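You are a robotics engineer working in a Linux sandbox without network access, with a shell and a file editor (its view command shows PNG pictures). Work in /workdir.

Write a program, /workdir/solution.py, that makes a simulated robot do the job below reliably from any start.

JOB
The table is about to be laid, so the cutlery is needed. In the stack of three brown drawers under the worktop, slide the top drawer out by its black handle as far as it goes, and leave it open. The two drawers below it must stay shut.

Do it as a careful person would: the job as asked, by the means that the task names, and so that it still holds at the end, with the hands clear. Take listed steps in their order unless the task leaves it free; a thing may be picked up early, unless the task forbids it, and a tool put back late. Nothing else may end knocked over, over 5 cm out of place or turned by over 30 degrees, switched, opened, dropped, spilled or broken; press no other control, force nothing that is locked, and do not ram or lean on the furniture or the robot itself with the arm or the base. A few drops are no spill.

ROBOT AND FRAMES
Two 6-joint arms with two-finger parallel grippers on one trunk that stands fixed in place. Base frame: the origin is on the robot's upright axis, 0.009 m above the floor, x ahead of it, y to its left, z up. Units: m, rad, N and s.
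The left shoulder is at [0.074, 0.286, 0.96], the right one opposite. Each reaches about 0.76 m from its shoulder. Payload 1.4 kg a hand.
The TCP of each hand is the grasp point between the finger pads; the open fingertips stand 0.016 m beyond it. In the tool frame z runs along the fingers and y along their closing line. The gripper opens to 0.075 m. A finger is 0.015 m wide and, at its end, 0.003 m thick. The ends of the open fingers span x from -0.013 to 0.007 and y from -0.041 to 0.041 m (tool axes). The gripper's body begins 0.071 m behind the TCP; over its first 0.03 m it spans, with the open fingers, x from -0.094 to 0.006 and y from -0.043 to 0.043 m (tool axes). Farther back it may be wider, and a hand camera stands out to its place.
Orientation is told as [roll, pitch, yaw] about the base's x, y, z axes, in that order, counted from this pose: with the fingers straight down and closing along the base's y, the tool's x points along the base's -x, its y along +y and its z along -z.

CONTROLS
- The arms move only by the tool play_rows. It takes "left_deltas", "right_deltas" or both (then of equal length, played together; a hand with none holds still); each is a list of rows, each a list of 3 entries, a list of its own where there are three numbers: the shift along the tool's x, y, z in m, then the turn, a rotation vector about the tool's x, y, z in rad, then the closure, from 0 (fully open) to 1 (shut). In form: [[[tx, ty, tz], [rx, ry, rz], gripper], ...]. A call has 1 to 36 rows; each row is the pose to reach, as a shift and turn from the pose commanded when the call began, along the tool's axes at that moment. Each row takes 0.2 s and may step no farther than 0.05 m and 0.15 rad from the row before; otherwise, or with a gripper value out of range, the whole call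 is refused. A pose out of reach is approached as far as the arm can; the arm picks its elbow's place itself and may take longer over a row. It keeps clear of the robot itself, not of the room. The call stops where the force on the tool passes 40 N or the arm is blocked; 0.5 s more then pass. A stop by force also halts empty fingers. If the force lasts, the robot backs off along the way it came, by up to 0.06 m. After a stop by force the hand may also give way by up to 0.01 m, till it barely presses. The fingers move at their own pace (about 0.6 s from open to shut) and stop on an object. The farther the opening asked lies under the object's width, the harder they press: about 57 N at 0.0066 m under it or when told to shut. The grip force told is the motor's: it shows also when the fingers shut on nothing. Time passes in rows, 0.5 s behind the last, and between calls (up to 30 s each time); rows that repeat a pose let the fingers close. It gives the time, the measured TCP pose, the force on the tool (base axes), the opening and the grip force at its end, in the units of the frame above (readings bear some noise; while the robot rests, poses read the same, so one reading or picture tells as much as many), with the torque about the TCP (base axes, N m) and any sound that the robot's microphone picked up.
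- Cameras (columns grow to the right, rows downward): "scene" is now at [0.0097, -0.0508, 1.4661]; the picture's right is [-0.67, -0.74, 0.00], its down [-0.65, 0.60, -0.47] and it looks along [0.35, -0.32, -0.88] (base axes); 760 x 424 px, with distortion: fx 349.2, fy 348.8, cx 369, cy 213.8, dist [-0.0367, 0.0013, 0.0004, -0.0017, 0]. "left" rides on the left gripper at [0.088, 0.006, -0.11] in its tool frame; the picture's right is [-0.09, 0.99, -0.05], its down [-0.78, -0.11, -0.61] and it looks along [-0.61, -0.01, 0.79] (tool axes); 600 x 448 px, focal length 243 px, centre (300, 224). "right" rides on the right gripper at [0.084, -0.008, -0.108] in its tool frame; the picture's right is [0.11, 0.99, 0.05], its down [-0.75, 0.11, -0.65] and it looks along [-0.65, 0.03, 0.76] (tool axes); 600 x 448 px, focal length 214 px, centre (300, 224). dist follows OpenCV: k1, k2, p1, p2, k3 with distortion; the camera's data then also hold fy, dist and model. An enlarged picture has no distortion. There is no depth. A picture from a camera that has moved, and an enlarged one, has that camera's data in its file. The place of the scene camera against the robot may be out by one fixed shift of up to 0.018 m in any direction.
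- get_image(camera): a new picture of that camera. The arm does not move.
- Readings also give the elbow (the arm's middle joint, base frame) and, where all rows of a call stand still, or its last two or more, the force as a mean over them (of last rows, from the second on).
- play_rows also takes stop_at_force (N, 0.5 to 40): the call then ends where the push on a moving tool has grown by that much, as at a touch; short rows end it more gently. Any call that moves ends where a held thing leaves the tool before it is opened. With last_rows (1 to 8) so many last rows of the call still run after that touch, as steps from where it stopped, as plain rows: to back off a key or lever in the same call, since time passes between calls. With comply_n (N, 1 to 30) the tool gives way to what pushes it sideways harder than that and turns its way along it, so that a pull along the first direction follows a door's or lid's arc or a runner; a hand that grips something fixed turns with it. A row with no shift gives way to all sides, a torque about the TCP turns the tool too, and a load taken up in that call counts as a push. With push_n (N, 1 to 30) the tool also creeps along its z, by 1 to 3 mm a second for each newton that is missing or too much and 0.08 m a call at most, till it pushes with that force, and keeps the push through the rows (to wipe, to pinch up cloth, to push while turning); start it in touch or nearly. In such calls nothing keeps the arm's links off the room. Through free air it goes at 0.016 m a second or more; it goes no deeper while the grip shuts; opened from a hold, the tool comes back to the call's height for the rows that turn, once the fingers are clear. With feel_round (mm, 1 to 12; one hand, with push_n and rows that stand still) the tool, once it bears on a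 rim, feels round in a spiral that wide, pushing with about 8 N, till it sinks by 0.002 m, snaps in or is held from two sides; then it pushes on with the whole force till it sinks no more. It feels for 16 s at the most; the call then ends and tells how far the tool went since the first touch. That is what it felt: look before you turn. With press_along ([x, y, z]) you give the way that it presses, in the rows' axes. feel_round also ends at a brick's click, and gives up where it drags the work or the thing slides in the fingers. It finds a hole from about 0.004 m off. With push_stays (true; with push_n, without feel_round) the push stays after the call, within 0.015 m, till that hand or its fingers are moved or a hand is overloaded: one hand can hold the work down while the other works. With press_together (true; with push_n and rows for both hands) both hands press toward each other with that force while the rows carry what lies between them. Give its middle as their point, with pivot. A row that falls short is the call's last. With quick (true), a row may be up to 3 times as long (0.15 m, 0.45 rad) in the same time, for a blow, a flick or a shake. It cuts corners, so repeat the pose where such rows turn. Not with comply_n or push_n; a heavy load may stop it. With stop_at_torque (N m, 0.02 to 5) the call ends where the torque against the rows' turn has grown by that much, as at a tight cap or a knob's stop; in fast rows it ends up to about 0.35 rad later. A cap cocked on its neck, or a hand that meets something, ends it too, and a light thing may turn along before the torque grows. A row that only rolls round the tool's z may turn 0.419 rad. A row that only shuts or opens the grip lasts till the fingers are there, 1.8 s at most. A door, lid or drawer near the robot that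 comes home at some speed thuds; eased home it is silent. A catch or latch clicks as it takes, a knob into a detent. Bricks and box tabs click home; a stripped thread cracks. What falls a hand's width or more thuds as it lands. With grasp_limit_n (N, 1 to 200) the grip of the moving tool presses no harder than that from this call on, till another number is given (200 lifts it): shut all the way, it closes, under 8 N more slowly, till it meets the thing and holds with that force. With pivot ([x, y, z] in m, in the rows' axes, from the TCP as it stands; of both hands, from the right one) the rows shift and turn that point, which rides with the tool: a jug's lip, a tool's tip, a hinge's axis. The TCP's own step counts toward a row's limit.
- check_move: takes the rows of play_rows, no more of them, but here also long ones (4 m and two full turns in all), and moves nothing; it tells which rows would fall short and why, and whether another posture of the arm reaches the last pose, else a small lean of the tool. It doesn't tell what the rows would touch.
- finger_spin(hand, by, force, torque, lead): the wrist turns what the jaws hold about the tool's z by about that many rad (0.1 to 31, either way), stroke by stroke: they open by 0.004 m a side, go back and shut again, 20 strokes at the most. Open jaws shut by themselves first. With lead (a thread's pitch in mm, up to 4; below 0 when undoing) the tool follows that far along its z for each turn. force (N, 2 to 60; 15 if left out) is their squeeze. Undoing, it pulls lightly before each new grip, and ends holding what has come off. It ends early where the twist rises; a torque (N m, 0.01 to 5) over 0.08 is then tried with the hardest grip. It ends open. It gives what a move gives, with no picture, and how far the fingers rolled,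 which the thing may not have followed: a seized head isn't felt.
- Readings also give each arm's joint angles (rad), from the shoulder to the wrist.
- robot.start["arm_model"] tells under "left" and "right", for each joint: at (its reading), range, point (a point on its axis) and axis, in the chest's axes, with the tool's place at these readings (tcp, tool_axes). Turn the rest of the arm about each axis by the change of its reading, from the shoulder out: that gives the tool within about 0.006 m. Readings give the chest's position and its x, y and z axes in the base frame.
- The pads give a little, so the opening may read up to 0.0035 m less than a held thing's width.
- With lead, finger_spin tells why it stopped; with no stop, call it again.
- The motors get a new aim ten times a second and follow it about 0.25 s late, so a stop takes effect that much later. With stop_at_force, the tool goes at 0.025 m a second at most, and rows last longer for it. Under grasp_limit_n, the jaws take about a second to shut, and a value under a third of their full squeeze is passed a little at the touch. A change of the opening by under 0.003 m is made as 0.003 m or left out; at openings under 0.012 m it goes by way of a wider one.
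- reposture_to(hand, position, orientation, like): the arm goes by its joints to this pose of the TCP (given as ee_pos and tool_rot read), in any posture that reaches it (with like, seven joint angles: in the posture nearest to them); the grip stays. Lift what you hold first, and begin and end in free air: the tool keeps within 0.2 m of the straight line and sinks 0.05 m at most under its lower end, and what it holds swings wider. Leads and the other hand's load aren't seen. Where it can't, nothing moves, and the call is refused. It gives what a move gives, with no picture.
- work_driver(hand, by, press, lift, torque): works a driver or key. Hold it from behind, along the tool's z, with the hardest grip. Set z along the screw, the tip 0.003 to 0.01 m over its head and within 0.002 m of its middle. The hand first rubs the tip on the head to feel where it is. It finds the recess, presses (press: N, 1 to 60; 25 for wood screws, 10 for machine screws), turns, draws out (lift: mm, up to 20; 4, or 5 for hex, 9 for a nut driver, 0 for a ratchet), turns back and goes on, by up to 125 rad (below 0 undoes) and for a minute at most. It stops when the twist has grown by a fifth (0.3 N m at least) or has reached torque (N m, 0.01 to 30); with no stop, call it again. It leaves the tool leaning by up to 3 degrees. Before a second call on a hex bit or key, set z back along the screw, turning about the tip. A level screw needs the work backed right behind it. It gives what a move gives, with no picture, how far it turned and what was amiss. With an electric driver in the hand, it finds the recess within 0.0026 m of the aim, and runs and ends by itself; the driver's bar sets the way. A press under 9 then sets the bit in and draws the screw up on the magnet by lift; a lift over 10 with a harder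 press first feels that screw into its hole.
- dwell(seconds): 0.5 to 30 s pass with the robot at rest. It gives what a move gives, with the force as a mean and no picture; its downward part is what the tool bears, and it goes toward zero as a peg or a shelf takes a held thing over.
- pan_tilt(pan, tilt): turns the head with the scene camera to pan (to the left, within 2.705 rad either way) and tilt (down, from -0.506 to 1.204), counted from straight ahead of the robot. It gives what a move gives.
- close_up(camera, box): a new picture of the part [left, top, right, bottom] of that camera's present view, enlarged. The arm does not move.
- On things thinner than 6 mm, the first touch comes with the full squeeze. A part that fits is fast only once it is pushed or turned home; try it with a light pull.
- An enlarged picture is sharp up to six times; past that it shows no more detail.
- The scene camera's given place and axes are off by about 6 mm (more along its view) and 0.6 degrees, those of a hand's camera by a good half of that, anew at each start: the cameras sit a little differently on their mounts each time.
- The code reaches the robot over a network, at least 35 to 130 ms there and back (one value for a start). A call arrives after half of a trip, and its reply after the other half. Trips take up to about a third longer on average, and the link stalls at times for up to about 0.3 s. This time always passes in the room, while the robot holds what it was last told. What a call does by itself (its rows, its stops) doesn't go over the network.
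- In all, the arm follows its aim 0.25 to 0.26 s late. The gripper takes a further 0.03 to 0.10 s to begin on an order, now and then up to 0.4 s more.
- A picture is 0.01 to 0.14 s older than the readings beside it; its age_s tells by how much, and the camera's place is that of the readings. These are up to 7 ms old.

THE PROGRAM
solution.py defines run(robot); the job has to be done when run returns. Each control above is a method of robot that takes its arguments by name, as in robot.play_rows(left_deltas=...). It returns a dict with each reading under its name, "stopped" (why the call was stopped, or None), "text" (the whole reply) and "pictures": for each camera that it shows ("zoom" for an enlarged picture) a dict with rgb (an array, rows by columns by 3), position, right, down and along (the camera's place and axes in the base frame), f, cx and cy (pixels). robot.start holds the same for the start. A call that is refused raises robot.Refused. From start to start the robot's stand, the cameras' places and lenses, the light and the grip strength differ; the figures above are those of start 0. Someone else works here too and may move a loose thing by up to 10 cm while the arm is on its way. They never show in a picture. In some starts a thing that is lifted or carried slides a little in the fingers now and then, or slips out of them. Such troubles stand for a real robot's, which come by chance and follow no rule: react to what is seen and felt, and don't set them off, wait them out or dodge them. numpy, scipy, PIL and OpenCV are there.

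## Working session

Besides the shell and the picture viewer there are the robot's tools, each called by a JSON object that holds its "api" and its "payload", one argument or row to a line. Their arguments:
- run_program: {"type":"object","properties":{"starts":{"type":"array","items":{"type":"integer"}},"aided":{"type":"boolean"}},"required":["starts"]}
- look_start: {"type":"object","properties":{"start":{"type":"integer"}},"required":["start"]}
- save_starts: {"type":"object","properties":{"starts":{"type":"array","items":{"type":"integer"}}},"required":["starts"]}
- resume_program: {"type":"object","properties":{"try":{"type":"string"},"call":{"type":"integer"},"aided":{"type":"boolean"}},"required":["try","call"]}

Start 0 reads:
time: 0.0
left_ee_pos: [0.2663, 0.0623, 0.9853]
left_tool_rot: [0.004, -0.003, -0.004]
left_ft_force: [0.0, 0.5, -0.7]
left_moment: [0.01, 0.0, 0.02]
left_grip_width: 0.075
left_finger_force: 0.0
left_joint angles: [0.763, 0.283, 0.0, 1.48, 1.381, 1.576, 0.759]
left_elbow: [0.128, 0.2349, 1.2139]
right_ee_pos: [0.3162, -0.2364, 0.986]
right_tool_rot: [0.009, -0.007, -0.002]
right_ft_force: [-0.3, -0.1, 0.8]
right_moment: [0.01, -0.01, 0.01]
right_grip_width: 0.075
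right_finger_force: 0.2
right_joint angles: [0.204, 0.122, 0.0, 1.67, 1.34, 1.564, 0.206]
right_elbow: [0.1111, -0.289, 1.222]
chest position: [-0.0001, -0.0001, 0.9602]
chest axes: [[1.0, 0.0, 0.0], [0.0, 1.0, 0.0], [0.0, 0.0, 1.0]]
head pan, tilt: [-0.74, 1.084]
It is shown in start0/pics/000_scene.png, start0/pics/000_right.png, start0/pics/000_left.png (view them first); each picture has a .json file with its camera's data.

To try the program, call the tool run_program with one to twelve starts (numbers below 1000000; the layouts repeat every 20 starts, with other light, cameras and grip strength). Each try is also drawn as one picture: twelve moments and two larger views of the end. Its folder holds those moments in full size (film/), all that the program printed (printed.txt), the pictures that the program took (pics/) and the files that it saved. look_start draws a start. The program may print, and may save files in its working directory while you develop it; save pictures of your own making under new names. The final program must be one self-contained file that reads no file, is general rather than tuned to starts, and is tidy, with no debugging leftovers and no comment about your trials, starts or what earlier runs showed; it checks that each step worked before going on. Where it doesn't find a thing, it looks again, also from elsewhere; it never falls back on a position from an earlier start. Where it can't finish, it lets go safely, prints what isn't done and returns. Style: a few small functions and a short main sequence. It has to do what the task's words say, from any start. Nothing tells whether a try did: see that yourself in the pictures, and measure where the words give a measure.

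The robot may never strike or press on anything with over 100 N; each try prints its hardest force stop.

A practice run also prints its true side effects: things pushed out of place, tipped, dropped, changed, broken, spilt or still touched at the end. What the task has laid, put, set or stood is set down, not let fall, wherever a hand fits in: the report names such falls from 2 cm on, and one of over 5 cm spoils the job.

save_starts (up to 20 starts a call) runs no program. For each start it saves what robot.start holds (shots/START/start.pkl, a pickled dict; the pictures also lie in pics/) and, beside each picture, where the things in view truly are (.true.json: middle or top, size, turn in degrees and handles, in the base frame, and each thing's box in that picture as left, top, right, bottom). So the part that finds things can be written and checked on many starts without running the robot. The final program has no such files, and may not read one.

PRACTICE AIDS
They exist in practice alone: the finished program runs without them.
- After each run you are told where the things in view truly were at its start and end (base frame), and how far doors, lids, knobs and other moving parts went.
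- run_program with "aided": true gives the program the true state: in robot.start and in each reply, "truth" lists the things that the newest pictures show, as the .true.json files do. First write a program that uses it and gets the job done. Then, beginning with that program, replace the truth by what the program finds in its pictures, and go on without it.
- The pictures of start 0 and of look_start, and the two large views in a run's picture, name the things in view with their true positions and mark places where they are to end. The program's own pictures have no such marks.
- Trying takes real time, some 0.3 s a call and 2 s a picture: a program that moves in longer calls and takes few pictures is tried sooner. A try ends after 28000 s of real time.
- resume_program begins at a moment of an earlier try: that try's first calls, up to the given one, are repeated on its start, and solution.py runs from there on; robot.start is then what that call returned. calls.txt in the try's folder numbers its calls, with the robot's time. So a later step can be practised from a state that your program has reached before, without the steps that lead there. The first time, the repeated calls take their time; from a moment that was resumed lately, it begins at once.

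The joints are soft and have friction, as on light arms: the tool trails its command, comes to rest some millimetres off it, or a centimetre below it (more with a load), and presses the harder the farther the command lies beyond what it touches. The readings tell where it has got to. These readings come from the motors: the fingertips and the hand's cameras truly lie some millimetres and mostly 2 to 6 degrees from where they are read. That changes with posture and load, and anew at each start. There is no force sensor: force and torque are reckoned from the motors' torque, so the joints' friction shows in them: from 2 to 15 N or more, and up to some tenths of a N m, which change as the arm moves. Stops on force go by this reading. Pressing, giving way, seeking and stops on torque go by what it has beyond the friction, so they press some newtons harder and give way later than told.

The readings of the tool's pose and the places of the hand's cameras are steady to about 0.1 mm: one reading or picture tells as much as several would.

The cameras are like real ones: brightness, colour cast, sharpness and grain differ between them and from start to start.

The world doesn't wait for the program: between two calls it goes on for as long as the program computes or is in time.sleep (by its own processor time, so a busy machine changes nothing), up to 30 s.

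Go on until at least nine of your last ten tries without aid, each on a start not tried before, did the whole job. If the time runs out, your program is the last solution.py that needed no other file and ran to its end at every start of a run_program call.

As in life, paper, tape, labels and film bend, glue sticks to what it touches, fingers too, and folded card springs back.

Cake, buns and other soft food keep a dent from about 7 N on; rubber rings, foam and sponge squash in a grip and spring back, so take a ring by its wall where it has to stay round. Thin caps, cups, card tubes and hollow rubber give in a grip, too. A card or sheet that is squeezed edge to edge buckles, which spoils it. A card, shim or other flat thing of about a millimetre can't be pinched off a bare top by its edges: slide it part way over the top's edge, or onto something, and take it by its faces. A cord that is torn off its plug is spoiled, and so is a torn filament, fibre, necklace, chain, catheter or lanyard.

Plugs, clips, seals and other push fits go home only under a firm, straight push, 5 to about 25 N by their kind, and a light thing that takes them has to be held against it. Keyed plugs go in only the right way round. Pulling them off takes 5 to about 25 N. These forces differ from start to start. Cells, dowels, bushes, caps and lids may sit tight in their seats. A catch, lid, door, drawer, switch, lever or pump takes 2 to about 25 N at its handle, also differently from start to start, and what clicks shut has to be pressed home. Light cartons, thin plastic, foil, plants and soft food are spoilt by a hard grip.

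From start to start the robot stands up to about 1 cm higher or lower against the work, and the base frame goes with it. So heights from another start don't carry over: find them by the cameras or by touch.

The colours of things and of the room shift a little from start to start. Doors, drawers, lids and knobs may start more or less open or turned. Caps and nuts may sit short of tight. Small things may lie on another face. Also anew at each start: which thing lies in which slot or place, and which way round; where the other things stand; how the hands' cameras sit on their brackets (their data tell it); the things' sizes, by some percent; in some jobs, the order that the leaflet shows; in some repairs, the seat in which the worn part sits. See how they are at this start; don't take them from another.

```bash
cd /workdir; ls -laR . | head -50; cat start0/pics/*.json
```

```text
.:
total 16
drwxr-xr-x  4 agent agent 4096 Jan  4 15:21 .
drwxr-xr-x 22 root  root  4096 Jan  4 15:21 ..
drwxr-xr-x  2 agent agent 4096 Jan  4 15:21 pics
drwxr-xr-x  3 agent agent 4096 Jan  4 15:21 start0

./pics:
total 8
drwxr-xr-x 2 agent agent 4096 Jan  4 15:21 .
drwxr-xr-x 4 agent agent 4096 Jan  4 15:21 ..

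./start0:
total 12
drwxr-xr-x 3 agent agent 4096 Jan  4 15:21 .
drwxr-xr-x 4 agent agent 4096 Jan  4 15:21 ..
drwxr-xr-x 2 agent agent 4096 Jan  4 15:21 pics

./start0/pics:
total 1232
drwxr-xr-x 2 agent agent   4096 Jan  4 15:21 .
drwxr-xr-x 3 agent agent   4096 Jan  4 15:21 ..
-rw-r--r-- 1 agent agent    198 Jan  1  1970 000_left.json
-rw-r--r-- 1 agent agent 385289 Jan  1  1970 000_left.png
-rw-r--r-- 1 agent agent    199 Jan  1  1970 000_right.json
-rw-r--r-- 1 agent agent 340783 Jan  1  1970 000_right.png
-rw-r--r-- 1 agent agent    278 Jan  1  1970 000_scene.json
-rw-r--r-- 1 agent agent 505854 Jan  1  1970 000_scene.png
{"position": [0.1781, 0.0679, 1.095], "right": [0.0952, 0.9937, 0.0597], "down": [0.7817, -0.1117, 0.6135], "along": [0.6163, -0.0118, -0.7874], "f": 243.0, "cx": 300.0, "cy": 224.0, "age_s": 0.015}{"position": [0.2318, -0.245, 1.0935], "right": [-0.1082, 0.9934, -0.0395], "down": [0.7442, 0.1073, 0.6593], "along": [0.6591, 0.0419, -0.7509], "f": 213.6, "cx": 300.0, "cy": 224.0, "age_s": 0.023}{"position": [0.0097, -0.0508, 1.4661], "right": [-0.6741, -0.7386, 0.0], "down": [-0.6526, 0.5956, -0.4684], "along": [0.346, -0.3158, -0.8835], "f": 349.2, "cx": 369.0, "cy": 213.8, "fy": 348.8, "dist": [-0.0367, 0.0013, 0.0004, -0.0017, 0], "model": "radial", "age_s": 0.023}
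```

View /workdir/start0/pics/000_scene.png

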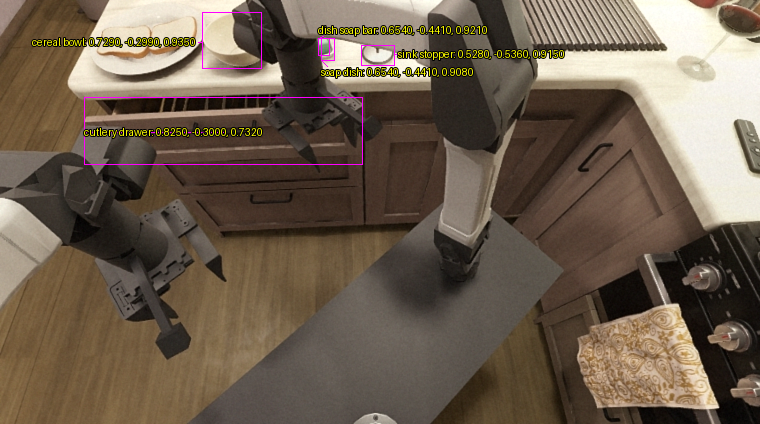

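View /workdir/start0/pics/000_right.png

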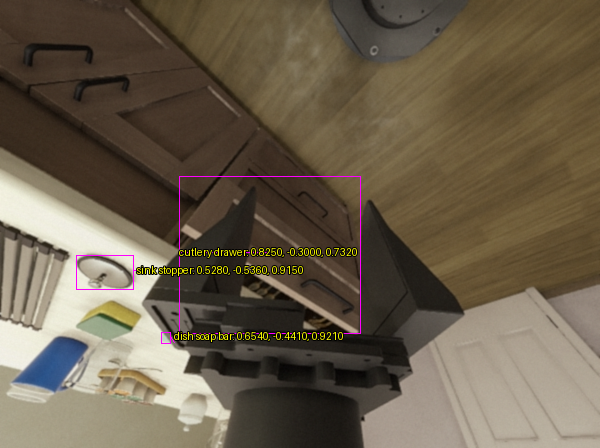

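View /workdir/start0/pics/000_left.png

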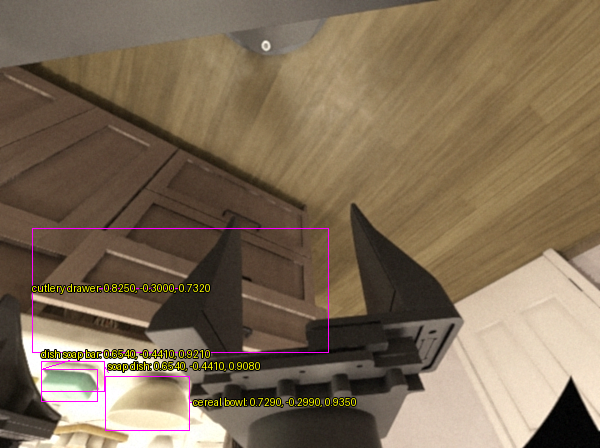

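{"api": "save_starts", "payload": {
  "starts": [0,1,2,3,4,5,6,7,8,9,10,11,12,13,14,15,16,17,18,19]
}}

```text
shots/0: start.pkl, pics/000_scene.true.json, pics/000_right.true.json, pics/000_left.true.json
shots/1: start.pkl, pics/000_scene.true.json, pics/000_right.true.json, pics/000_left.true.json
shots/2: start.pkl, pics/000_scene.true.json, pics/000_right.true.json, pics/000_left.true.json
shots/3: start.pkl, pics/000_scene.true.json, pics/000_right.true.json, pics/000_left.true.json
shots/4: start.pkl, pics/000_scene.true.json, pics/000_right.true.json, pics/000_left.true.json
shots/5: start.pkl, pics/000_scene.true.json, pics/000_right.true.json, pics/000_left.true.json
shots/6: start.pkl, pics/000_scene.true.json, pics/000_right.true.json, pics/000_left.true.json
shots/7: start.pkl, pics/000_scene.true.json, pics/000_right.true.json, pics/000_left.true.json
shots/8: start.pkl, pics/000_scene.true.json, pics/000_right.true.json, pics/000_left.true.json
shots/9: start.pkl, pics/000_scene.true.json, pics/000_right.true.json, pics/000_left.true.json
shots/10: start.pkl, pics/000_scene.true.json, pics/000_right.true.json, pics/000_left.true.json
shots/11: start.pkl, pics/000_scene.true.json, pics/000_right.true.json, pics/000_left.true.json
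shots/12: start.pkl, pics/000_scene.true.json, pics/000_right.true.json, pics/000_left.true.json
shots/13: start.pkl, pics/000_scene.true.json, pics/000_right.true.json, pics/000_left.true.json
shots/14: start.pkl, pics/000_scene.true.json, pics/000_right.true.json, pics/000_left.true.json
shots/15: start.pkl, pics/000_scene.true.json, pics/000_right.true.json, pics/000_left.true.json
shots/16: start.pkl, pics/000_scene.true.json, pics/000_right.true.json, pics/000_left.true.json
shots/17: start.pkl, pics/000_scene.true.json, pics/000_right.true.json, pics/000_left.true.json
shots/18: start.pkl, pics/000_scene.true.json, pics/000_right.true.json, pics/000_left.true.json
shots/19: start.pkl, pics/000_scene.true.json, pics/000_right.true.json, pics/000_left.true.json
```

```bash
cd /workdir; ls -R shots/0; cat shots/0/pics/000_scene.true.json; python3 -c "
import pickle
d=pickle.load(open('shots/0/start.pkl','rb'))
for k,v in d.items():
    if k=='pictures':
        for c,p in v.items(): print(c,{a:(b if a!='rgb' else b.shape) for a,b in p.items()})
    else: print(k,repr(v))
"; nproc; python3 -c "import cv2,scipy;print(cv2.__version__,scipy.__version__)"; pip list 2>/dev/null
```

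```text
shots/0:
pics
start.pkl

shots/0/pics:
000_left.json
000_left.png
000_left.true.json
000_right.json
000_right.png
000_right.true.json
000_scene.json
000_scene.png
000_scene.true.json
{"time_s": 0.0, "things": [{"name": "cutlery drawer", "centre": [0.825, -0.3, 0.732], "handles": [[0.645, -0.153, 0.821]], "moves": "slides", "axis": [-0.77, 0.63, 0.0], "now": 0.059, "shut_open": [0.0, 0.39], "box": [84, 97, 362, 164]}, {"name": "sink stopper", "centre": [0.528, -0.536, 0.915], "size": [0.076, 0.076, 0.028], "yaw": 121.0, "tilt": 0, "foot_top_z": [0.901, 0.929], "box": [361, 45, 394, 65]}, {"name": "dish soap bar", "centre": [0.654, -0.441, 0.921], "size": [0.088, 0.06, 0.032], "yaw": 158.0, "tilt": 0, "foot_top_z": [0.905, 0.937], "box": [318, 38, 329, 55]}, {"name": "soap dish", "centre": [0.654, -0.441, 0.908], "size": [0.115, 0.085, 0.014], "yaw": 156.0, "tilt": 0, "foot_top_z": [0.901, 0.915], "box": [321, 38, 334, 60]}, {"name": "cereal bowl", "centre": [0.729, -0.299, 0.935], "size": [0.15, 0.148, 0.068], "yaw": 172.0, "tilt": 0, "foot_top_z": [0.901, 0.969], "box": [202, 12, 261, 68]}]}stopped None
text 'time: 0.0\nleft_ee_pos: [0.2663, 0.0623, 0.9853]\nleft_tool_rot: [0.004, -0.003, -0.004]\nleft_ft_force: [0.0, 0.5, -0.7]\nleft_moment: [0.01, 0.0, 0.02]\nleft_grip_width: 0.075\nleft_finger_force: 0.0\nleft_joint angles: [0.763, 0.283, 0.0, 1.48, 1.381, 1.576, 0.759]\nleft_elbow: [0.128, 0.2349, 1.2139]\nright_ee_pos: [0.3162, -0.2364, 0.986]\nright_tool_rot: [0.009, -0.007, -0.002]\nright_ft_force: [-0.3, -0.1, 0.8]\nright_moment: [0.01, -0.01, 0.01]\nright_grip_width: 0.075\nright_finger_force: 0.2\nright_joint angles: [0.204, 0.122, 0.0, 1.67, 1.34, 1.564, 0.206]\nright_elbow: [0.1111, -0.289, 1.222]\nchest position: [-0.0001, -0.0001, 0.9602]\nchest axes: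 [[1.0, 0.0, 0.0], [0.0, 1.0, 0.0], [0.0, 0.0, 1.0]]\nhead pan, tilt: [-0.74, 1.084]'
time 0.0
left_ee_pos [0.2663, 0.0623, 0.9853]
left_tool_rot [0.004, -0.003, -0.004]
left_ft_force [0.0, 0.5, -0.7]
left_moment [0.01, 0.0, 0.02]
left_grip_width 0.075
left_finger_force 0.0
left_joint angles [0.763, 0.283, 0.0, 1.48, 1.381, 1.576, 0.759]
left_elbow [0.128, 0.2349, 1.2139]
right_ee_pos [0.3162, -0.2364, 0.986]
right_tool_rot [0.009, -0.007, -0.002]
right_ft_force [-0.3, -0.1, 0.8]
right_moment [0.01, -0.01, 0.01]
right_grip_width 0.075
right_finger_force 0.2
right_joint angles [0.204, 0.122, 0.0, 1.67, 1.34, 1.564, 0.206]
right_elbow [0.1111, -0.289, 1.222]
chest position [-0.0001, -0.0001, 0.9602]
chest axes [[1.0, 0.0, 0.0], [0.0, 1.0, 0.0], [0.0, 0.0, 1.0]]
head pan, tilt [-0.74, 1.084]
scene {'position': array([ 0.0097, -0.0508,  1.4661]), 'right': array([-0.6741, -0.7386,  0.    ]), 'down': array([-0.6526,  0.5956, -0.4684]), 'along': array([ 0.346 , -0.3158, -0.8835]), 'f': 349.2, 'cx': 369.0, 'cy': 213.8, 'fy': 348.8, 'dist': array([-0.0367,  0.0013,  0.0004, -0.0017,  0.    ]), 'model': 'radial', 'age_s': 0.023, 'rgb': (424, 760, 3)}
right {'position': array([ 0.2318, -0.245 ,  1.0935]), 'right': array([-0.1082,  0.9934, -0.0395]), 'down': array([0.7442, 0.1073, 0.6593]), 'along': array([ 0.6591,  0.0419, -0.7509]), 'f': 213.6, 'cx': 300.0, 'cy': 224.0, 'age_s': 0.023, 'rgb': (448, 600, 3)}
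left {'position': array([0.1781, 0.0679, 1.095 ]), 'right': array([0.0952, 0.9937, 0.0597]), 'down': array([ 0.7817, -0.1117,  0.6135]), 'along': array([ 0.6163, -0.0118, -0.7874]), 'f': 243.0, 'cx': 300.0, 'cy': 224.0, 'age_s': 0.015, 'rgb': (448, 600, 3)}
arm_model {'left': {'at': [0.76271, 0.28222, 0.0, 1.48004, 1.37986, 1.57621, 0.75922], 'range': [[-2.58309, 3.01942], [-1.53589, 2.05949], [0.0, 0.0], [0.03491, 3.05433], [-1.53589, 1.53589], [0.03491, 3.10669], [-2.05949, 2.05949]], 'point': [[0.06, 0.3, -0.0409], [0.0744, 0.2862, 0.0], [0.0744, 0.2862, 0.0], [0.1276, 0.2354, 0.2536], [0.3097, 0.0613, 0.2659], [0.3383, 0.0341, 0.1918], [0.3098, 0.0615, 0.1566]], 'axis': [[0.0, 0.0, -1.0], [0.6909, 0.7229, 0.0], [0.0, 0.0, 0.0], [0.6909, 0.7229, 0.0], [0.6909, 0.7229, 0.0], [0.7229, -0.6909, -0.0005], [-0.0034, -0.0043, 1.0]], 'slides': [False, False, False, False, False, False, False], 'tcp': [0.2663, 0.0622, 0.0254], 'tool_axes': [[-1.0, 0.0035, -0.0034], [0.0035, 1.0, 0.0043], [0.0034, 0.0043, -1.0]]}, 'right': {'at': [0.2042, 0.12305, 0.0, 1.66958, 1.33971, 1.56312, 0.20543], 'range': [[-2.58309, 3.01942], [-1.53589, 2.05949], [0.0, 0.0], [0.03491, 3.05433], [-1.53589, 1.53589], [0.03491, 3.10669], [-2.05949, 2.05949]], 'point': [[0.06, -0.3, -0.0409], [0.0796, -0.2959, 0.0], [0.0796, -0.2959, 0.0], [0.1113, -0.2894, 0.262], [0.3583, -0.2382, 0.2666], [0.3976, -0.2301, 0.193], [0.3592, -0.2378, 0.1574]], 'axis': [[0.0, 0.0, 1.0], [-0.2028, 0.9792, 0.0], [0.0, 0.0, 0.0], [-0.2028, 0.9792, 0.0], [-0.2028, 0.9792, 0.0], [-0.9792, -0.2028, -0.0092], [0.0075, 0.0094, -0.9999]], 'slides': [False, False, False, False, False, False, False], 'tcp': [0.3162, -0.2365, 0.026], 'tool_axes': [[-1.0, 0.0012, -0.0075], [0.0011, 1.0, 0.0094], [0.0075, 0.0094, -0.9999]]}}
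2
4.12.0 1.16.1
```

```bash
cd /workdir; python3 -c "
import pickle,json,numpy as np
from PIL import Image
ims=[]
for s in range(20):
    d=pickle.load(open(f'shots/{s}/start.pkl','rb'))
    t=json.load(open(f'shots/{s}/pics/000_scene.true.json'))
    for x in t['things']:
        if 'moves' in x: print(s,x['name'],x['handles'],x['axis'],round(np.degrees(np.arctan2(-x['axis'][1],-x['axis'][0]))),x['now'],x['shut_open'],d['left_ee_pos'],d['right_ee_pos'],d['head pan, tilt'],d['chest position'])
    ims.append(d['pictures']['scene']['rgb'])
for k in range(2):
    a=ims[k*10:k*10+10]+[ims[0]*0]*2
    Image.fromarray(np.vstack([np.hstack(a[i*3:i*3+3]) for i in range(4)])).save(f'pics/all{k}.png')
"
```

```text
0 cutlery drawer [[0.645, -0.153, 0.821]] [-0.77, 0.63, 0.0] -39 0.059 [0.0, 0.39] [0.2663, 0.0623, 0.9853] [0.3162, -0.2364, 0.986] [-0.74, 1.084] [-0.0001, -0.0001, 0.9602]
1 cutlery drawer [[0.648, -0.074, 0.823]] [-0.78, 0.63, 0.0] -39 0.0 [0.0, 0.39] [0.33, 0.2113, 0.989] [0.2747, -0.4502, 0.9864] [-0.52, 0.895] [-0.0001, -0.0001, 0.9601]Traceback (most recent call last):
  File "<string>", line 9, in <module>
    if 'moves' in x: print(s,x['name'],x['handles'],x['axis'],round(np.degrees(np.arctan2(-x['axis'][1],-x['axis'][0]))),x['now'],x['shut_open'],d['left_ee_pos'],d['right_ee_pos'],d['head pan, tilt'],d['chest position'])
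                                       ~^^^^^^^^^^^
KeyError: 'handles'
```

View /workdir/pics/all0.png

```text
The path /workdir/pics/all0.png does not exist. Please provide a valid path.
```

View /workdir/pics/all1.png

```text
The path /workdir/pics/all1.png does not exist. Please provide a valid path.
```

```bash
cd /workdir; python3 -c "
import pickle,json,numpy as np
from PIL import Image
ims=[]
for s in range(20):
    d=pickle.load(open(f'shots/{s}/start.pkl','rb'))
    t=json.load(open(f'shots/{s}/pics/000_scene.true.json'))
    for x in t['things']:
        if x['name']=='cutlery drawer': print(s,x.get('handles'),x['axis'],round(np.degrees(np.arctan2(-x['axis'][1],-x['axis'][0]))),x['now'],x['shut_open'],d['left_ee_pos'],d['right_ee_pos'],d['head pan, tilt'],d['left_tool_rot'],d['right_tool_rot'])
        elif 'moves' in x: print('     ',x)
    ims.append(d['pictures']['scene']['rgb'])
for k in range(2):
    a=ims[k*10:k*10+10]+[ims[0]*0]*2
    Image.fromarray(np.vstack([np.hstack(a[i*3:i*3+3]) for i in range(4)])).save(f'pics/all{k}.png')
"
```

```text
0 [[0.645, -0.153, 0.821]] [-0.77, 0.63, 0.0] -39 0.059 [0.0, 0.39] [0.2663, 0.0623, 0.9853] [0.3162, -0.2364, 0.986] [-0.74, 1.084] [0.004, -0.003, -0.004] [0.009, -0.007, -0.002]
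1 [[0.648, -0.074, 0.823]] [-0.78, 0.63, 0.0] -39 0.0 [0.0, 0.39] [0.33, 0.2113, 0.989] [0.2747, -0.4502, 0.9864] [-0.52, 0.895] [-0.003, 0.014, 0.0] [-0.01, 0.002, -0.003]
      {'name': 'drying rack link', 'centre': [0.541, -0.647, 0.907], 'moves': 'turns', 'axis': [0.78, -0.63, 0.0], 'pivot': [0.53, -0.662, 0.907], 'now': -0.0, 'shut_open': [0.0, 85.0], 'box': [462, 103, 476, 182]}
      {'name': 'drying rack link', 'centre': [0.518, -0.676, 0.907], 'moves': 'turns', 'axis': [0.78, -0.63, 0.0], 'pivot': [0.506, -0.691, 0.907], 'now': -0.0, 'shut_open': [0.0, 85.0]}
      {'name': 'drying rack link', 'centre': [0.565, -0.618, 0.907], 'moves': 'turns', 'axis': [0.78, -0.63, 0.0], 'pivot': [0.553, -0.632, 0.907], 'now': -0.0, 'shut_open': [0.0, 85.0], 'box': [451, 102, 463, 161]}
      {'name': 'drying rack link', 'centre': [0.494, -0.706, 0.907], 'moves': 'turns', 'axis': [0.78, -0.63, 0.0], 'pivot': [0.483, -0.72, 0.907], 'now': -0.0, 'shut_open': [0.0, 85.0]}
      {'name': 'drying rack link', 'centre': [0.589, -0.588, 0.907], 'moves': 'turns', 'axis': [0.78, -0.63, 0.0], 'pivot': [0.577, -0.603, 0.907], 'now': 0.0, 'shut_open': [0.0, 85.0], 'box': [436, 101, 452, 179]}
      {'name': 'drying rack link', 'centre': [0.471, -0.735, 0.907], 'moves': 'turns', 'axis': [0.78, -0.63, 0.0], 'pivot': [0.459, -0.75, 0.907], 'now': -0.0, 'shut_open': [0.0, 85.0], 'box': [503, 134, 521, 187]}
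      {'name': 'drying rack link', 'centre': [0.447, -0.764, 0.907], 'moves': 'turns', 'axis': [0.78, -0.63, 0.0], 'pivot': [0.436, -0.779, 0.907], 'now': 0.0, 'shut_open': [0.0, 85.0], 'box': [511, 133, 529, 187]}
      {'name': 'drying rack link', 'centre': [0.424, -0.794, 0.907], 'moves': 'turns', 'axis': [0.78, -0.63, 0.0], 'pivot': [0.412, -0.808, 0.907], 'now': 0.0, 'shut_open': [0.0, 85.0]}
      {'name': 'drying rack link', 'centre': [0.353, -0.882, 0.907], 'moves': 'turns', 'axis': [-0.78, 0.63, 0.0], 'pivot': [0.365, -0.867, 0.907], 'now': -0.0, 'shut_open': [0.0, 85.0], 'box': [576, 179, 590, 192]}
2 [[0.764, -0.121, 0.828]] [-0.66, 0.75, 0.0] -49 0.0411 [0.0, 0.39] [0.2572, 0.0886, 0.9927] [0.2587, -0.4706, 0.9946] [-0.419, 0.946] [-0.005, 0.004, -0.003] [-0.012, 0.002, 0.0]
      {'name': 'drying rack link', 'centre': [0.534, -0.749, 0.911], 'moves': 'turns', 'axis': [0.66, -0.75, 0.0], 'pivot': [0.52, -0.762, 0.912], 'now': -0.0, 'shut_open': [0.0, 85.0]}
      {'name': 'drying rack link', 'centre': [0.506, -0.774, 0.911], 'moves': 'turns', 'axis': [0.66, -0.75, 0.0], 'pivot': [0.491, -0.786, 0.912], 'now': -0.0, 'shut_open': [0.0, 85.0]}
      {'name': 'drying rack link', 'centre': [0.562, -0.724, 0.911], 'moves': 'turns', 'axis': [0.66, -0.75, 0.0], 'pivot': [0.548, -0.737, 0.912], 'now': -0.0, 'shut_open': [0.0, 85.0], 'box': [527, 81, 551, 150]}
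      {'name': 'drying rack link', 'centre': [0.477, -0.799, 0.911], 'moves': 'turns', 'axis': [0.66, -0.75, 0.0], 'pivot': [0.463, -0.811, 0.912], 'now': 0.0, 'shut_open': [0.0, 85.0], 'box': [574, 123, 595, 170]}
      {'name': 'drying rack link', 'centre': [0.59, -0.699, 0.911], 'moves': 'turns', 'axis': [0.66, -0.75, 0.0], 'pivot': [0.576, -0.712, 0.912], 'now': -0.0, 'shut_open': [0.0, 85.0], 'box': [506, 78, 548, 160]}
      {'name': 'drying rack link', 'centre': [0.449, -0.824, 0.911], 'moves': 'turns', 'axis': [0.66, -0.75, 0.0], 'pivot': [0.435, -0.836, 0.912], 'now': 0.0, 'shut_open': [0.0, 85.0], 'box': [590, 126, 608, 183]}
      {'name': 'drying rack link', 'centre': [0.618, -0.674, 0.911], 'moves': 'turns', 'axis': [0.66, -0.75, 0.0], 'pivot': [0.604, -0.687, 0.912], 'now': -0.0, 'shut_open': [0.0, 85.0], 'box': [491, 74, 535, 158]}
      {'name': 'drying rack link', 'centre': [0.421, -0.849, 0.911], 'moves': 'turns', 'axis': [0.66, -0.75, 0.0], 'pivot': [0.407, -0.861, 0.912], 'now': -0.0, 'shut_open': [0.0, 85.0]}
      {'name': 'drying rack link', 'centre': [0.646, -0.649, 0.911], 'moves': 'turns', 'axis': [0.66, -0.75, 0.0], 'pivot': [0.632, -0.662, 0.912], 'now': 0.0, 'shut_open': [0.0, 85.0], 'box': [477, 71, 522, 153]}
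3 [[0.641, -0.108, 0.822]] [-0.62, 0.79, 0.0] -52 0.046 [0.0, 0.39] [0.3105, 0.1204, 0.9876] [0.2615, -0.4662, 1.0159] [-0.379, 0.749] [-0.009, -0.002, -0.004] [-0.012, -0.002, -0.003]
      {'name': 'drying rack link', 'centre': [0.437, -0.679, 0.905], 'moves': 'turns', 'axis': [0.62, -0.79, 0.0], 'pivot': [0.422, -0.69, 0.906], 'now': -0.0, 'shut_open': [0.0, 85.0], 'box': [500, 223, 512, 254]}
      {'name': 'drying rack link', 'centre': [0.408, -0.702, 0.905], 'moves': 'turns', 'axis': [0.62, -0.79, 0.0], 'pivot': [0.393, -0.713, 0.906], 'now': -0.0, 'shut_open': [0.0, 85.0], 'box': [508, 233, 525, 260]}
      {'name': 'drying rack link', 'centre': [0.467, -0.655, 0.905], 'moves': 'turns', 'axis': [0.62, -0.79, 0.0], 'pivot': [0.452, -0.667, 0.906], 'now': -0.0, 'shut_open': [0.0, 85.0], 'box': [479, 170, 510, 248]}
      {'name': 'drying rack link', 'centre': [0.378, -0.725, 0.905], 'moves': 'turns', 'axis': [0.62, -0.79, 0.0], 'pivot': [0.363, -0.737, 0.906], 'now': -0.0, 'shut_open': [0.0, 85.0], 'box': [524, 188, 549, 266]}
      {'name': 'drying rack link', 'centre': [0.496, -0.632, 0.905], 'moves': 'turns', 'axis': [0.62, -0.79, 0.0], 'pivot': [0.481, -0.644, 0.906], 'now': 0.0, 'shut_open': [0.0, 85.0], 'box': [466, 168, 504, 242]}
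      {'name': 'drying rack link', 'centre': [0.349, -0.748, 0.905], 'moves': 'turns', 'axis': [0.62, -0.79, 0.0], 'pivot': [0.334, -0.76, 0.906], 'now': -0.0, 'shut_open': [0.0, 85.0], 'box': [541, 198, 561, 263]}
      {'name': 'drying rack link', 'centre': [0.319, -0.772, 0.905], 'moves': 'turns', 'axis': [0.62, -0.79, 0.0], 'pivot': [0.304, -0.783, 0.906], 'now': 0.0, 'shut_open': [0.0, 85.0]}
      {'name': 'drying rack link', 'centre': [0.289, -0.795, 0.905], 'moves': 'turns', 'axis': [0.62, -0.79, 0.0], 'pivot': [0.275, -0.807, 0.906], 'now': 0.0, 'shut_open': [0.0, 85.0]}
      {'name': 'drying rack link', 'centre': [0.26, -0.818, 0.905], 'moves': 'turns', 'axis': [0.62, -0.79, 0.0], 'pivot': [0.245, -0.83, 0.906], 'now': -0.0, 'shut_open': [0.0, 85.0]}
4 [[0.644, 0.146, 0.821]] [-0.62, -0.79, 0.0] 52 0.0683 [0.0, 0.39] [0.245, 0.4841, 0.9854] [0.2628, -0.0757, 0.9875] [0.417, 0.733] [0.012, 0.002, 0.0] [0.008, -0.009, 0.003]
5 [[0.615, -0.064, 0.829]] [-0.72, 0.69, 0.0] -44 0.0579 [0.0, 0.39] [0.2883, 0.1677, 0.9944] [0.267, -0.4547, 1.0236] [0.086, 1.031] [-0.007, 0.002, 0.0] [-0.01, 0.0, -0.007]
      {'name': 'drying rack link', 'centre': [0.499, -0.666, 0.913], 'moves': 'turns', 'axis': [0.72, -0.69, 0.0], 'pivot': [0.486, -0.679, 0.913], 'now': -0.0, 'shut_open': [0.0, 85.0], 'box': [645, 137, 724, 229]}
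      {'name': 'drying rack link', 'centre': [0.473, -0.693, 0.913], 'moves': 'turns', 'axis': [0.72, -0.69, 0.0], 'pivot': [0.46, -0.707, 0.913], 'now': -0.0, 'shut_open': [0.0, 85.0], 'box': [672, 146, 739, 247]}
      {'name': 'drying rack link', 'centre': [0.526, -0.639, 0.913], 'moves': 'turns', 'axis': [0.72, -0.69, 0.0], 'pivot': [0.513, -0.652, 0.913], 'now': -0.0, 'shut_open': [0.0, 85.0], 'box': [628, 129, 709, 223]}
      {'name': 'drying rack link', 'centre': [0.447, -0.72, 0.913], 'moves': 'turns', 'axis': [0.72, -0.69, 0.0], 'pivot': [0.434, -0.734, 0.913], 'now': -0.0, 'shut_open': [0.0, 85.0], 'box': [679, 231, 701, 261]}
      {'name': 'drying rack link', 'centre': [0.552, -0.612, 0.913], 'moves': 'turns', 'axis': [0.72, -0.69, 0.0], 'pivot': [0.539, -0.625, 0.913], 'now': 0.0, 'shut_open': [0.0, 85.0], 'box': [612, 121, 694, 212]}
      {'name': 'drying rack link', 'centre': [0.421, -0.747, 0.913], 'moves': 'turns', 'axis': [0.72, -0.69, 0.0], 'pivot': [0.408, -0.761, 0.913], 'now': -0.0, 'shut_open': [0.0, 85.0], 'box': [698, 246, 731, 274]}
      {'name': 'drying rack link', 'centre': [0.395, -0.774, 0.913], 'moves': 'turns', 'axis': [0.72, -0.69, 0.0], 'pivot': [0.382, -0.788, 0.913], 'now': 0.0, 'shut_open': [0.0, 85.0], 'box': [716, 195, 768, 280]}
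      {'name': 'drying rack link', 'centre': [0.369, -0.801, 0.913], 'moves': 'turns', 'axis': [0.72, -0.69, 0.0], 'pivot': [0.356, -0.815, 0.913], 'now': 0.0, 'shut_open': [0.0, 85.0], 'box': [746, 237, 767, 268]}
      {'name': 'drying rack link', 'centre': [0.343, -0.829, 0.913], 'moves': 'turns', 'axis': [0.72, -0.69, 0.0], 'pivot': [0.33, -0.842, 0.913], 'now': -0.0, 'shut_open': [0.0, 85.0]}
6 [[0.656, 0.212, 0.82]] [-0.01, -1.0, 0.0] 89 0.0 [0.0, 0.39] [0.2538, 0.4747, 0.9841] [0.3111, -0.1179, 0.9856] [0.442, 1.002] [0.011, 0.002, 0.003] [0.008, 0.0, 0.002]
7 [[0.635, -0.097, 0.83]] [-0.67, 0.75, 0.0] -48 0.04 [0.0, 0.39] [0.3023, 0.1376, 0.9961] [0.2599, -0.0853, 0.9958] [-0.3, 1.045] [-0.009, 0.002, -0.003] [-0.002, -0.005, 0.002]
8 [[0.621, 0.04, 0.822]] [-0.63, -0.77, 0.0] 51 0.0729 [0.0, 0.39] [0.2653, 0.0688, 0.9877] [0.2906, -0.1651, 1.0219] [-0.325, 0.925] [-0.002, -0.009, -0.004] [0.01, -0.002, -0.003]
9 [[0.691, 0.228, 0.84]] [0.03, -1.0, 0.0] 92 0.0555 [0.0, 0.39] [0.2371, 0.496, 1.0033] [0.264, -0.0734, 1.0042] [-0.014, 0.887] [0.011, 0.002, 0.003] [-0.005, -0.005, 0.002]
10 [[0.519, -0.431, 0.832]] [-0.02, 1.0, 0.0] -89 0.0 [0.0, 0.39] [0.2819, -0.0254, 0.9955] [0.1667, -0.5385, 0.9955] [-0.731, 1.054] [-0.064, -0.044, -0.002] [-0.01, 0.005, -0.004]
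      {'name': 'drying rack link', 'centre': [0.085, -0.714, 0.916], 'moves': 'turns', 'axis': [0.02, -1.0, 0.0], 'pivot': [0.066, -0.715, 0.916], 'now': 0.0, 'shut_open': [0.0, 85.0], 'box': [566, 90, 656, 188]}
      {'name': 'drying rack link', 'centre': [0.047, -0.715, 0.916], 'moves': 'turns', 'axis': [0.02, -1.0, 0.0], 'pivot': [0.029, -0.715, 0.916], 'now': -0.0, 'shut_open': [0.0, 85.0], 'box': [567, 97, 672, 201]}
      {'name': 'drying rack link', 'centre': [0.01, -0.716, 0.916], 'moves': 'turns', 'axis': [0.02, -1.0, 0.0], 'pivot': [-0.009, -0.716, 0.916], 'now': -0.0, 'shut_open': [0.0, 85.0], 'box': [584, 104, 688, 213]}
      {'name': 'drying rack link', 'centre': [-0.028, -0.716, 0.916], 'moves': 'turns', 'axis': [0.02, -1.0, 0.0], 'pivot': [-0.047, -0.717, 0.916], 'now': -0.0, 'shut_open': [0.0, 85.0], 'box': [601, 113, 703, 226]}
      {'name': 'drying rack link', 'centre': [-0.065, -0.717, 0.916], 'moves': 'turns', 'axis': [0.02, -1.0, 0.0], 'pivot': [-0.084, -0.717, 0.916], 'now': -0.0, 'shut_open': [0.0, 85.0], 'box': [620, 123, 721, 240]}
      {'name': 'drying rack link', 'centre': [-0.103, -0.718, 0.916], 'moves': 'turns', 'axis': [0.02, -1.0, 0.0], 'pivot': [-0.122, -0.718, 0.916], 'now': -0.0, 'shut_open': [0.0, 85.0], 'box': [639, 133, 738, 255]}
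      {'name': 'drying rack link', 'centre': [-0.14, -0.718, 0.916], 'moves': 'turns', 'axis': [0.02, -1.0, 0.0], 'pivot': [-0.159, -0.719, 0.916], 'now': 0.0, 'shut_open': [0.0, 85.0], 'box': [658, 142, 756, 270]}
      {'name': 'drying rack link', 'centre': [-0.178, -0.719, 0.916], 'moves': 'turns', 'axis': [0.02, -1.0, 0.0], 'pivot': [-0.197, -0.719, 0.916], 'now': 0.0, 'shut_open': [0.0, 85.0], 'box': [679, 153, 775, 285]}
      {'name': 'drying rack link', 'centre': [-0.216, -0.719, 0.916], 'moves': 'turns', 'axis': [0.02, -1.0, 0.0], 'pivot': [-0.234, -0.72, 0.916], 'now': -0.0, 'shut_open': [0.0, 85.0], 'box': [700, 163, 794, 301]}
11 [[0.635, -0.078, 0.832]] [-0.74, 0.67, 0.0] -42 0.0468 [0.0, 0.39] [0.3037, 0.1374, 0.997] [0.2663, -0.4617, 0.9948] [0.007, 0.963] [-0.007, 0.0, 0.0] [-0.012, 0.0, -0.005]
      {'name': 'drying rack link', 'centre': [0.503, -0.703, 0.915], 'moves': 'turns', 'axis': [0.74, -0.67, 0.0], 'pivot': [0.49, -0.717, 0.916], 'now': -0.0, 'shut_open': [0.0, 85.0], 'box': [641, 142, 698, 246]}
      {'name': 'drying rack link', 'centre': [0.528, -0.676, 0.915], 'moves': 'turns', 'axis': [0.74, -0.67, 0.0], 'pivot': [0.516, -0.689, 0.916], 'now': -0.0, 'shut_open': [0.0, 85.0], 'box': [635, 135, 683, 235]}
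      {'name': 'drying rack link', 'centre': [0.478, -0.731, 0.915], 'moves': 'turns', 'axis': [0.74, -0.67, 0.0], 'pivot': [0.465, -0.745, 0.916], 'now': -0.0, 'shut_open': [0.0, 85.0], 'box': [687, 163, 700, 184]}
      {'name': 'drying rack link', 'centre': [0.554, -0.648, 0.915], 'moves': 'turns', 'axis': [0.74, -0.67, 0.0], 'pivot': [0.541, -0.662, 0.916], 'now': -0.0, 'shut_open': [0.0, 85.0], 'box': [602, 128, 667, 220]}
      {'name': 'drying rack link', 'centre': [0.453, -0.759, 0.915], 'moves': 'turns', 'axis': [0.74, -0.67, 0.0], 'pivot': [0.44, -0.773, 0.916], 'now': -0.0, 'shut_open': [0.0, 85.0], 'box': [695, 262, 707, 269]}
      {'name': 'drying rack link', 'centre': [0.579, -0.62, 0.915], 'moves': 'turns', 'axis': [0.74, -0.67, 0.0], 'pivot': [0.566, -0.634, 0.916], 'now': 0.0, 'shut_open': [0.0, 85.0], 'box': [585, 122, 651, 215]}
      {'name': 'drying rack link', 'centre': [0.427, -0.787, 0.915], 'moves': 'turns', 'axis': [0.74, -0.67, 0.0], 'pivot': [0.415, -0.801, 0.916], 'now': 0.0, 'shut_open': [0.0, 85.0], 'box': [705, 205, 746, 282]}
      {'name': 'drying rack link', 'centre': [0.402, -0.815, 0.915], 'moves': 'turns', 'axis': [0.74, -0.67, 0.0], 'pivot': [0.389, -0.829, 0.916], 'now': 0.0, 'shut_open': [0.0, 85.0], 'box': [728, 195, 763, 291]}
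      {'name': 'drying rack link', 'centre': [0.377, -0.843, 0.915], 'moves': 'turns', 'axis': [0.74, -0.67, 0.0], 'pivot': [0.364, -0.856, 0.916], 'now': -0.0, 'shut_open': [0.0, 85.0], 'box': [755, 245, 763, 284]}
12 [[0.704, 0.189, 0.831]] [0.02, -1.0, 0.0] 91 0.0 [0.0, 0.39] [0.2564, 0.0924, 0.996] [0.2956, -0.1543, 0.9958] [0.426, 0.827] [-0.002, 0.0, -0.004] [0.007, -0.002, -0.005]
13 [[0.708, 0.237, 0.826]] [0.06, -1.0, 0.0] 93 0.069 [0.0, 0.39] [0.2292, 0.4954, 0.991] [0.2669, -0.0691, 0.995] [0.209, 0.979] [0.009, 0.003, 0.003] [0.011, -0.019, 0.007]
14 [[0.658, -0.114, 0.832]] [-0.65, 0.76, 0.0] -49 0.0 [0.0, 0.39] [0.3111, 0.1235, 0.9983] [0.2609, -0.0817, 0.9978] [-0.258, 0.955] [0.0, -0.009, -0.002] [0.0, -0.005, 0.002]
15 [[0.63, -0.047, 0.835]] [-0.72, 0.7, 0.0] -44 0.0 [0.0, 0.39] [0.2826, 0.1757, 1.0001] [0.2644, -0.0635, 0.9995] [-0.017, 0.812] [-0.004, 0.003, 0.0] [-0.014, 0.007, 0.003]
16 [[0.686, 0.174, 0.821]] [-0.1, -1.0, 0.0] 84 0.0736 [0.0, 0.39] [0.2441, 0.4837, 0.9851] [0.2664, -0.0602, 1.0107] [0.227, 1.012] [0.01, 0.005, 0.002] [0.0, -0.003, 0.003]
17 [[0.67, 0.141, 0.836]] [0.0, -1.0, 0.0] 90 0.0731 [0.0, 0.39] [0.253, 0.4754, 1.0011] [0.2612, -0.0757, 1.0009] [0.087, 1.061] [0.014, 0.003, 0.003] [0.007, 0.003, 0.004]
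18 [[0.688, 0.162, 0.824]] [-0.11, -0.99, 0.0] 84 0.0676 [0.0, 0.39] [0.2489, 0.4792, 0.9875] [0.3146, -0.1073, 0.9894] [-0.307, 0.878] [0.01, 0.003, 0.003] [0.007, 0.003, 0.007]
19 [[0.654, 0.17, 0.829]] [0.0, -1.0, 0.0] 90 0.0318 [0.0, 0.39] [0.2567, 0.4729, 1.0243] [0.2509, -0.1096, 1.0283] [-0.272, 1.079] [0.014, 0.003, 0.0] [-0.002, -0.005, 0.004]
```

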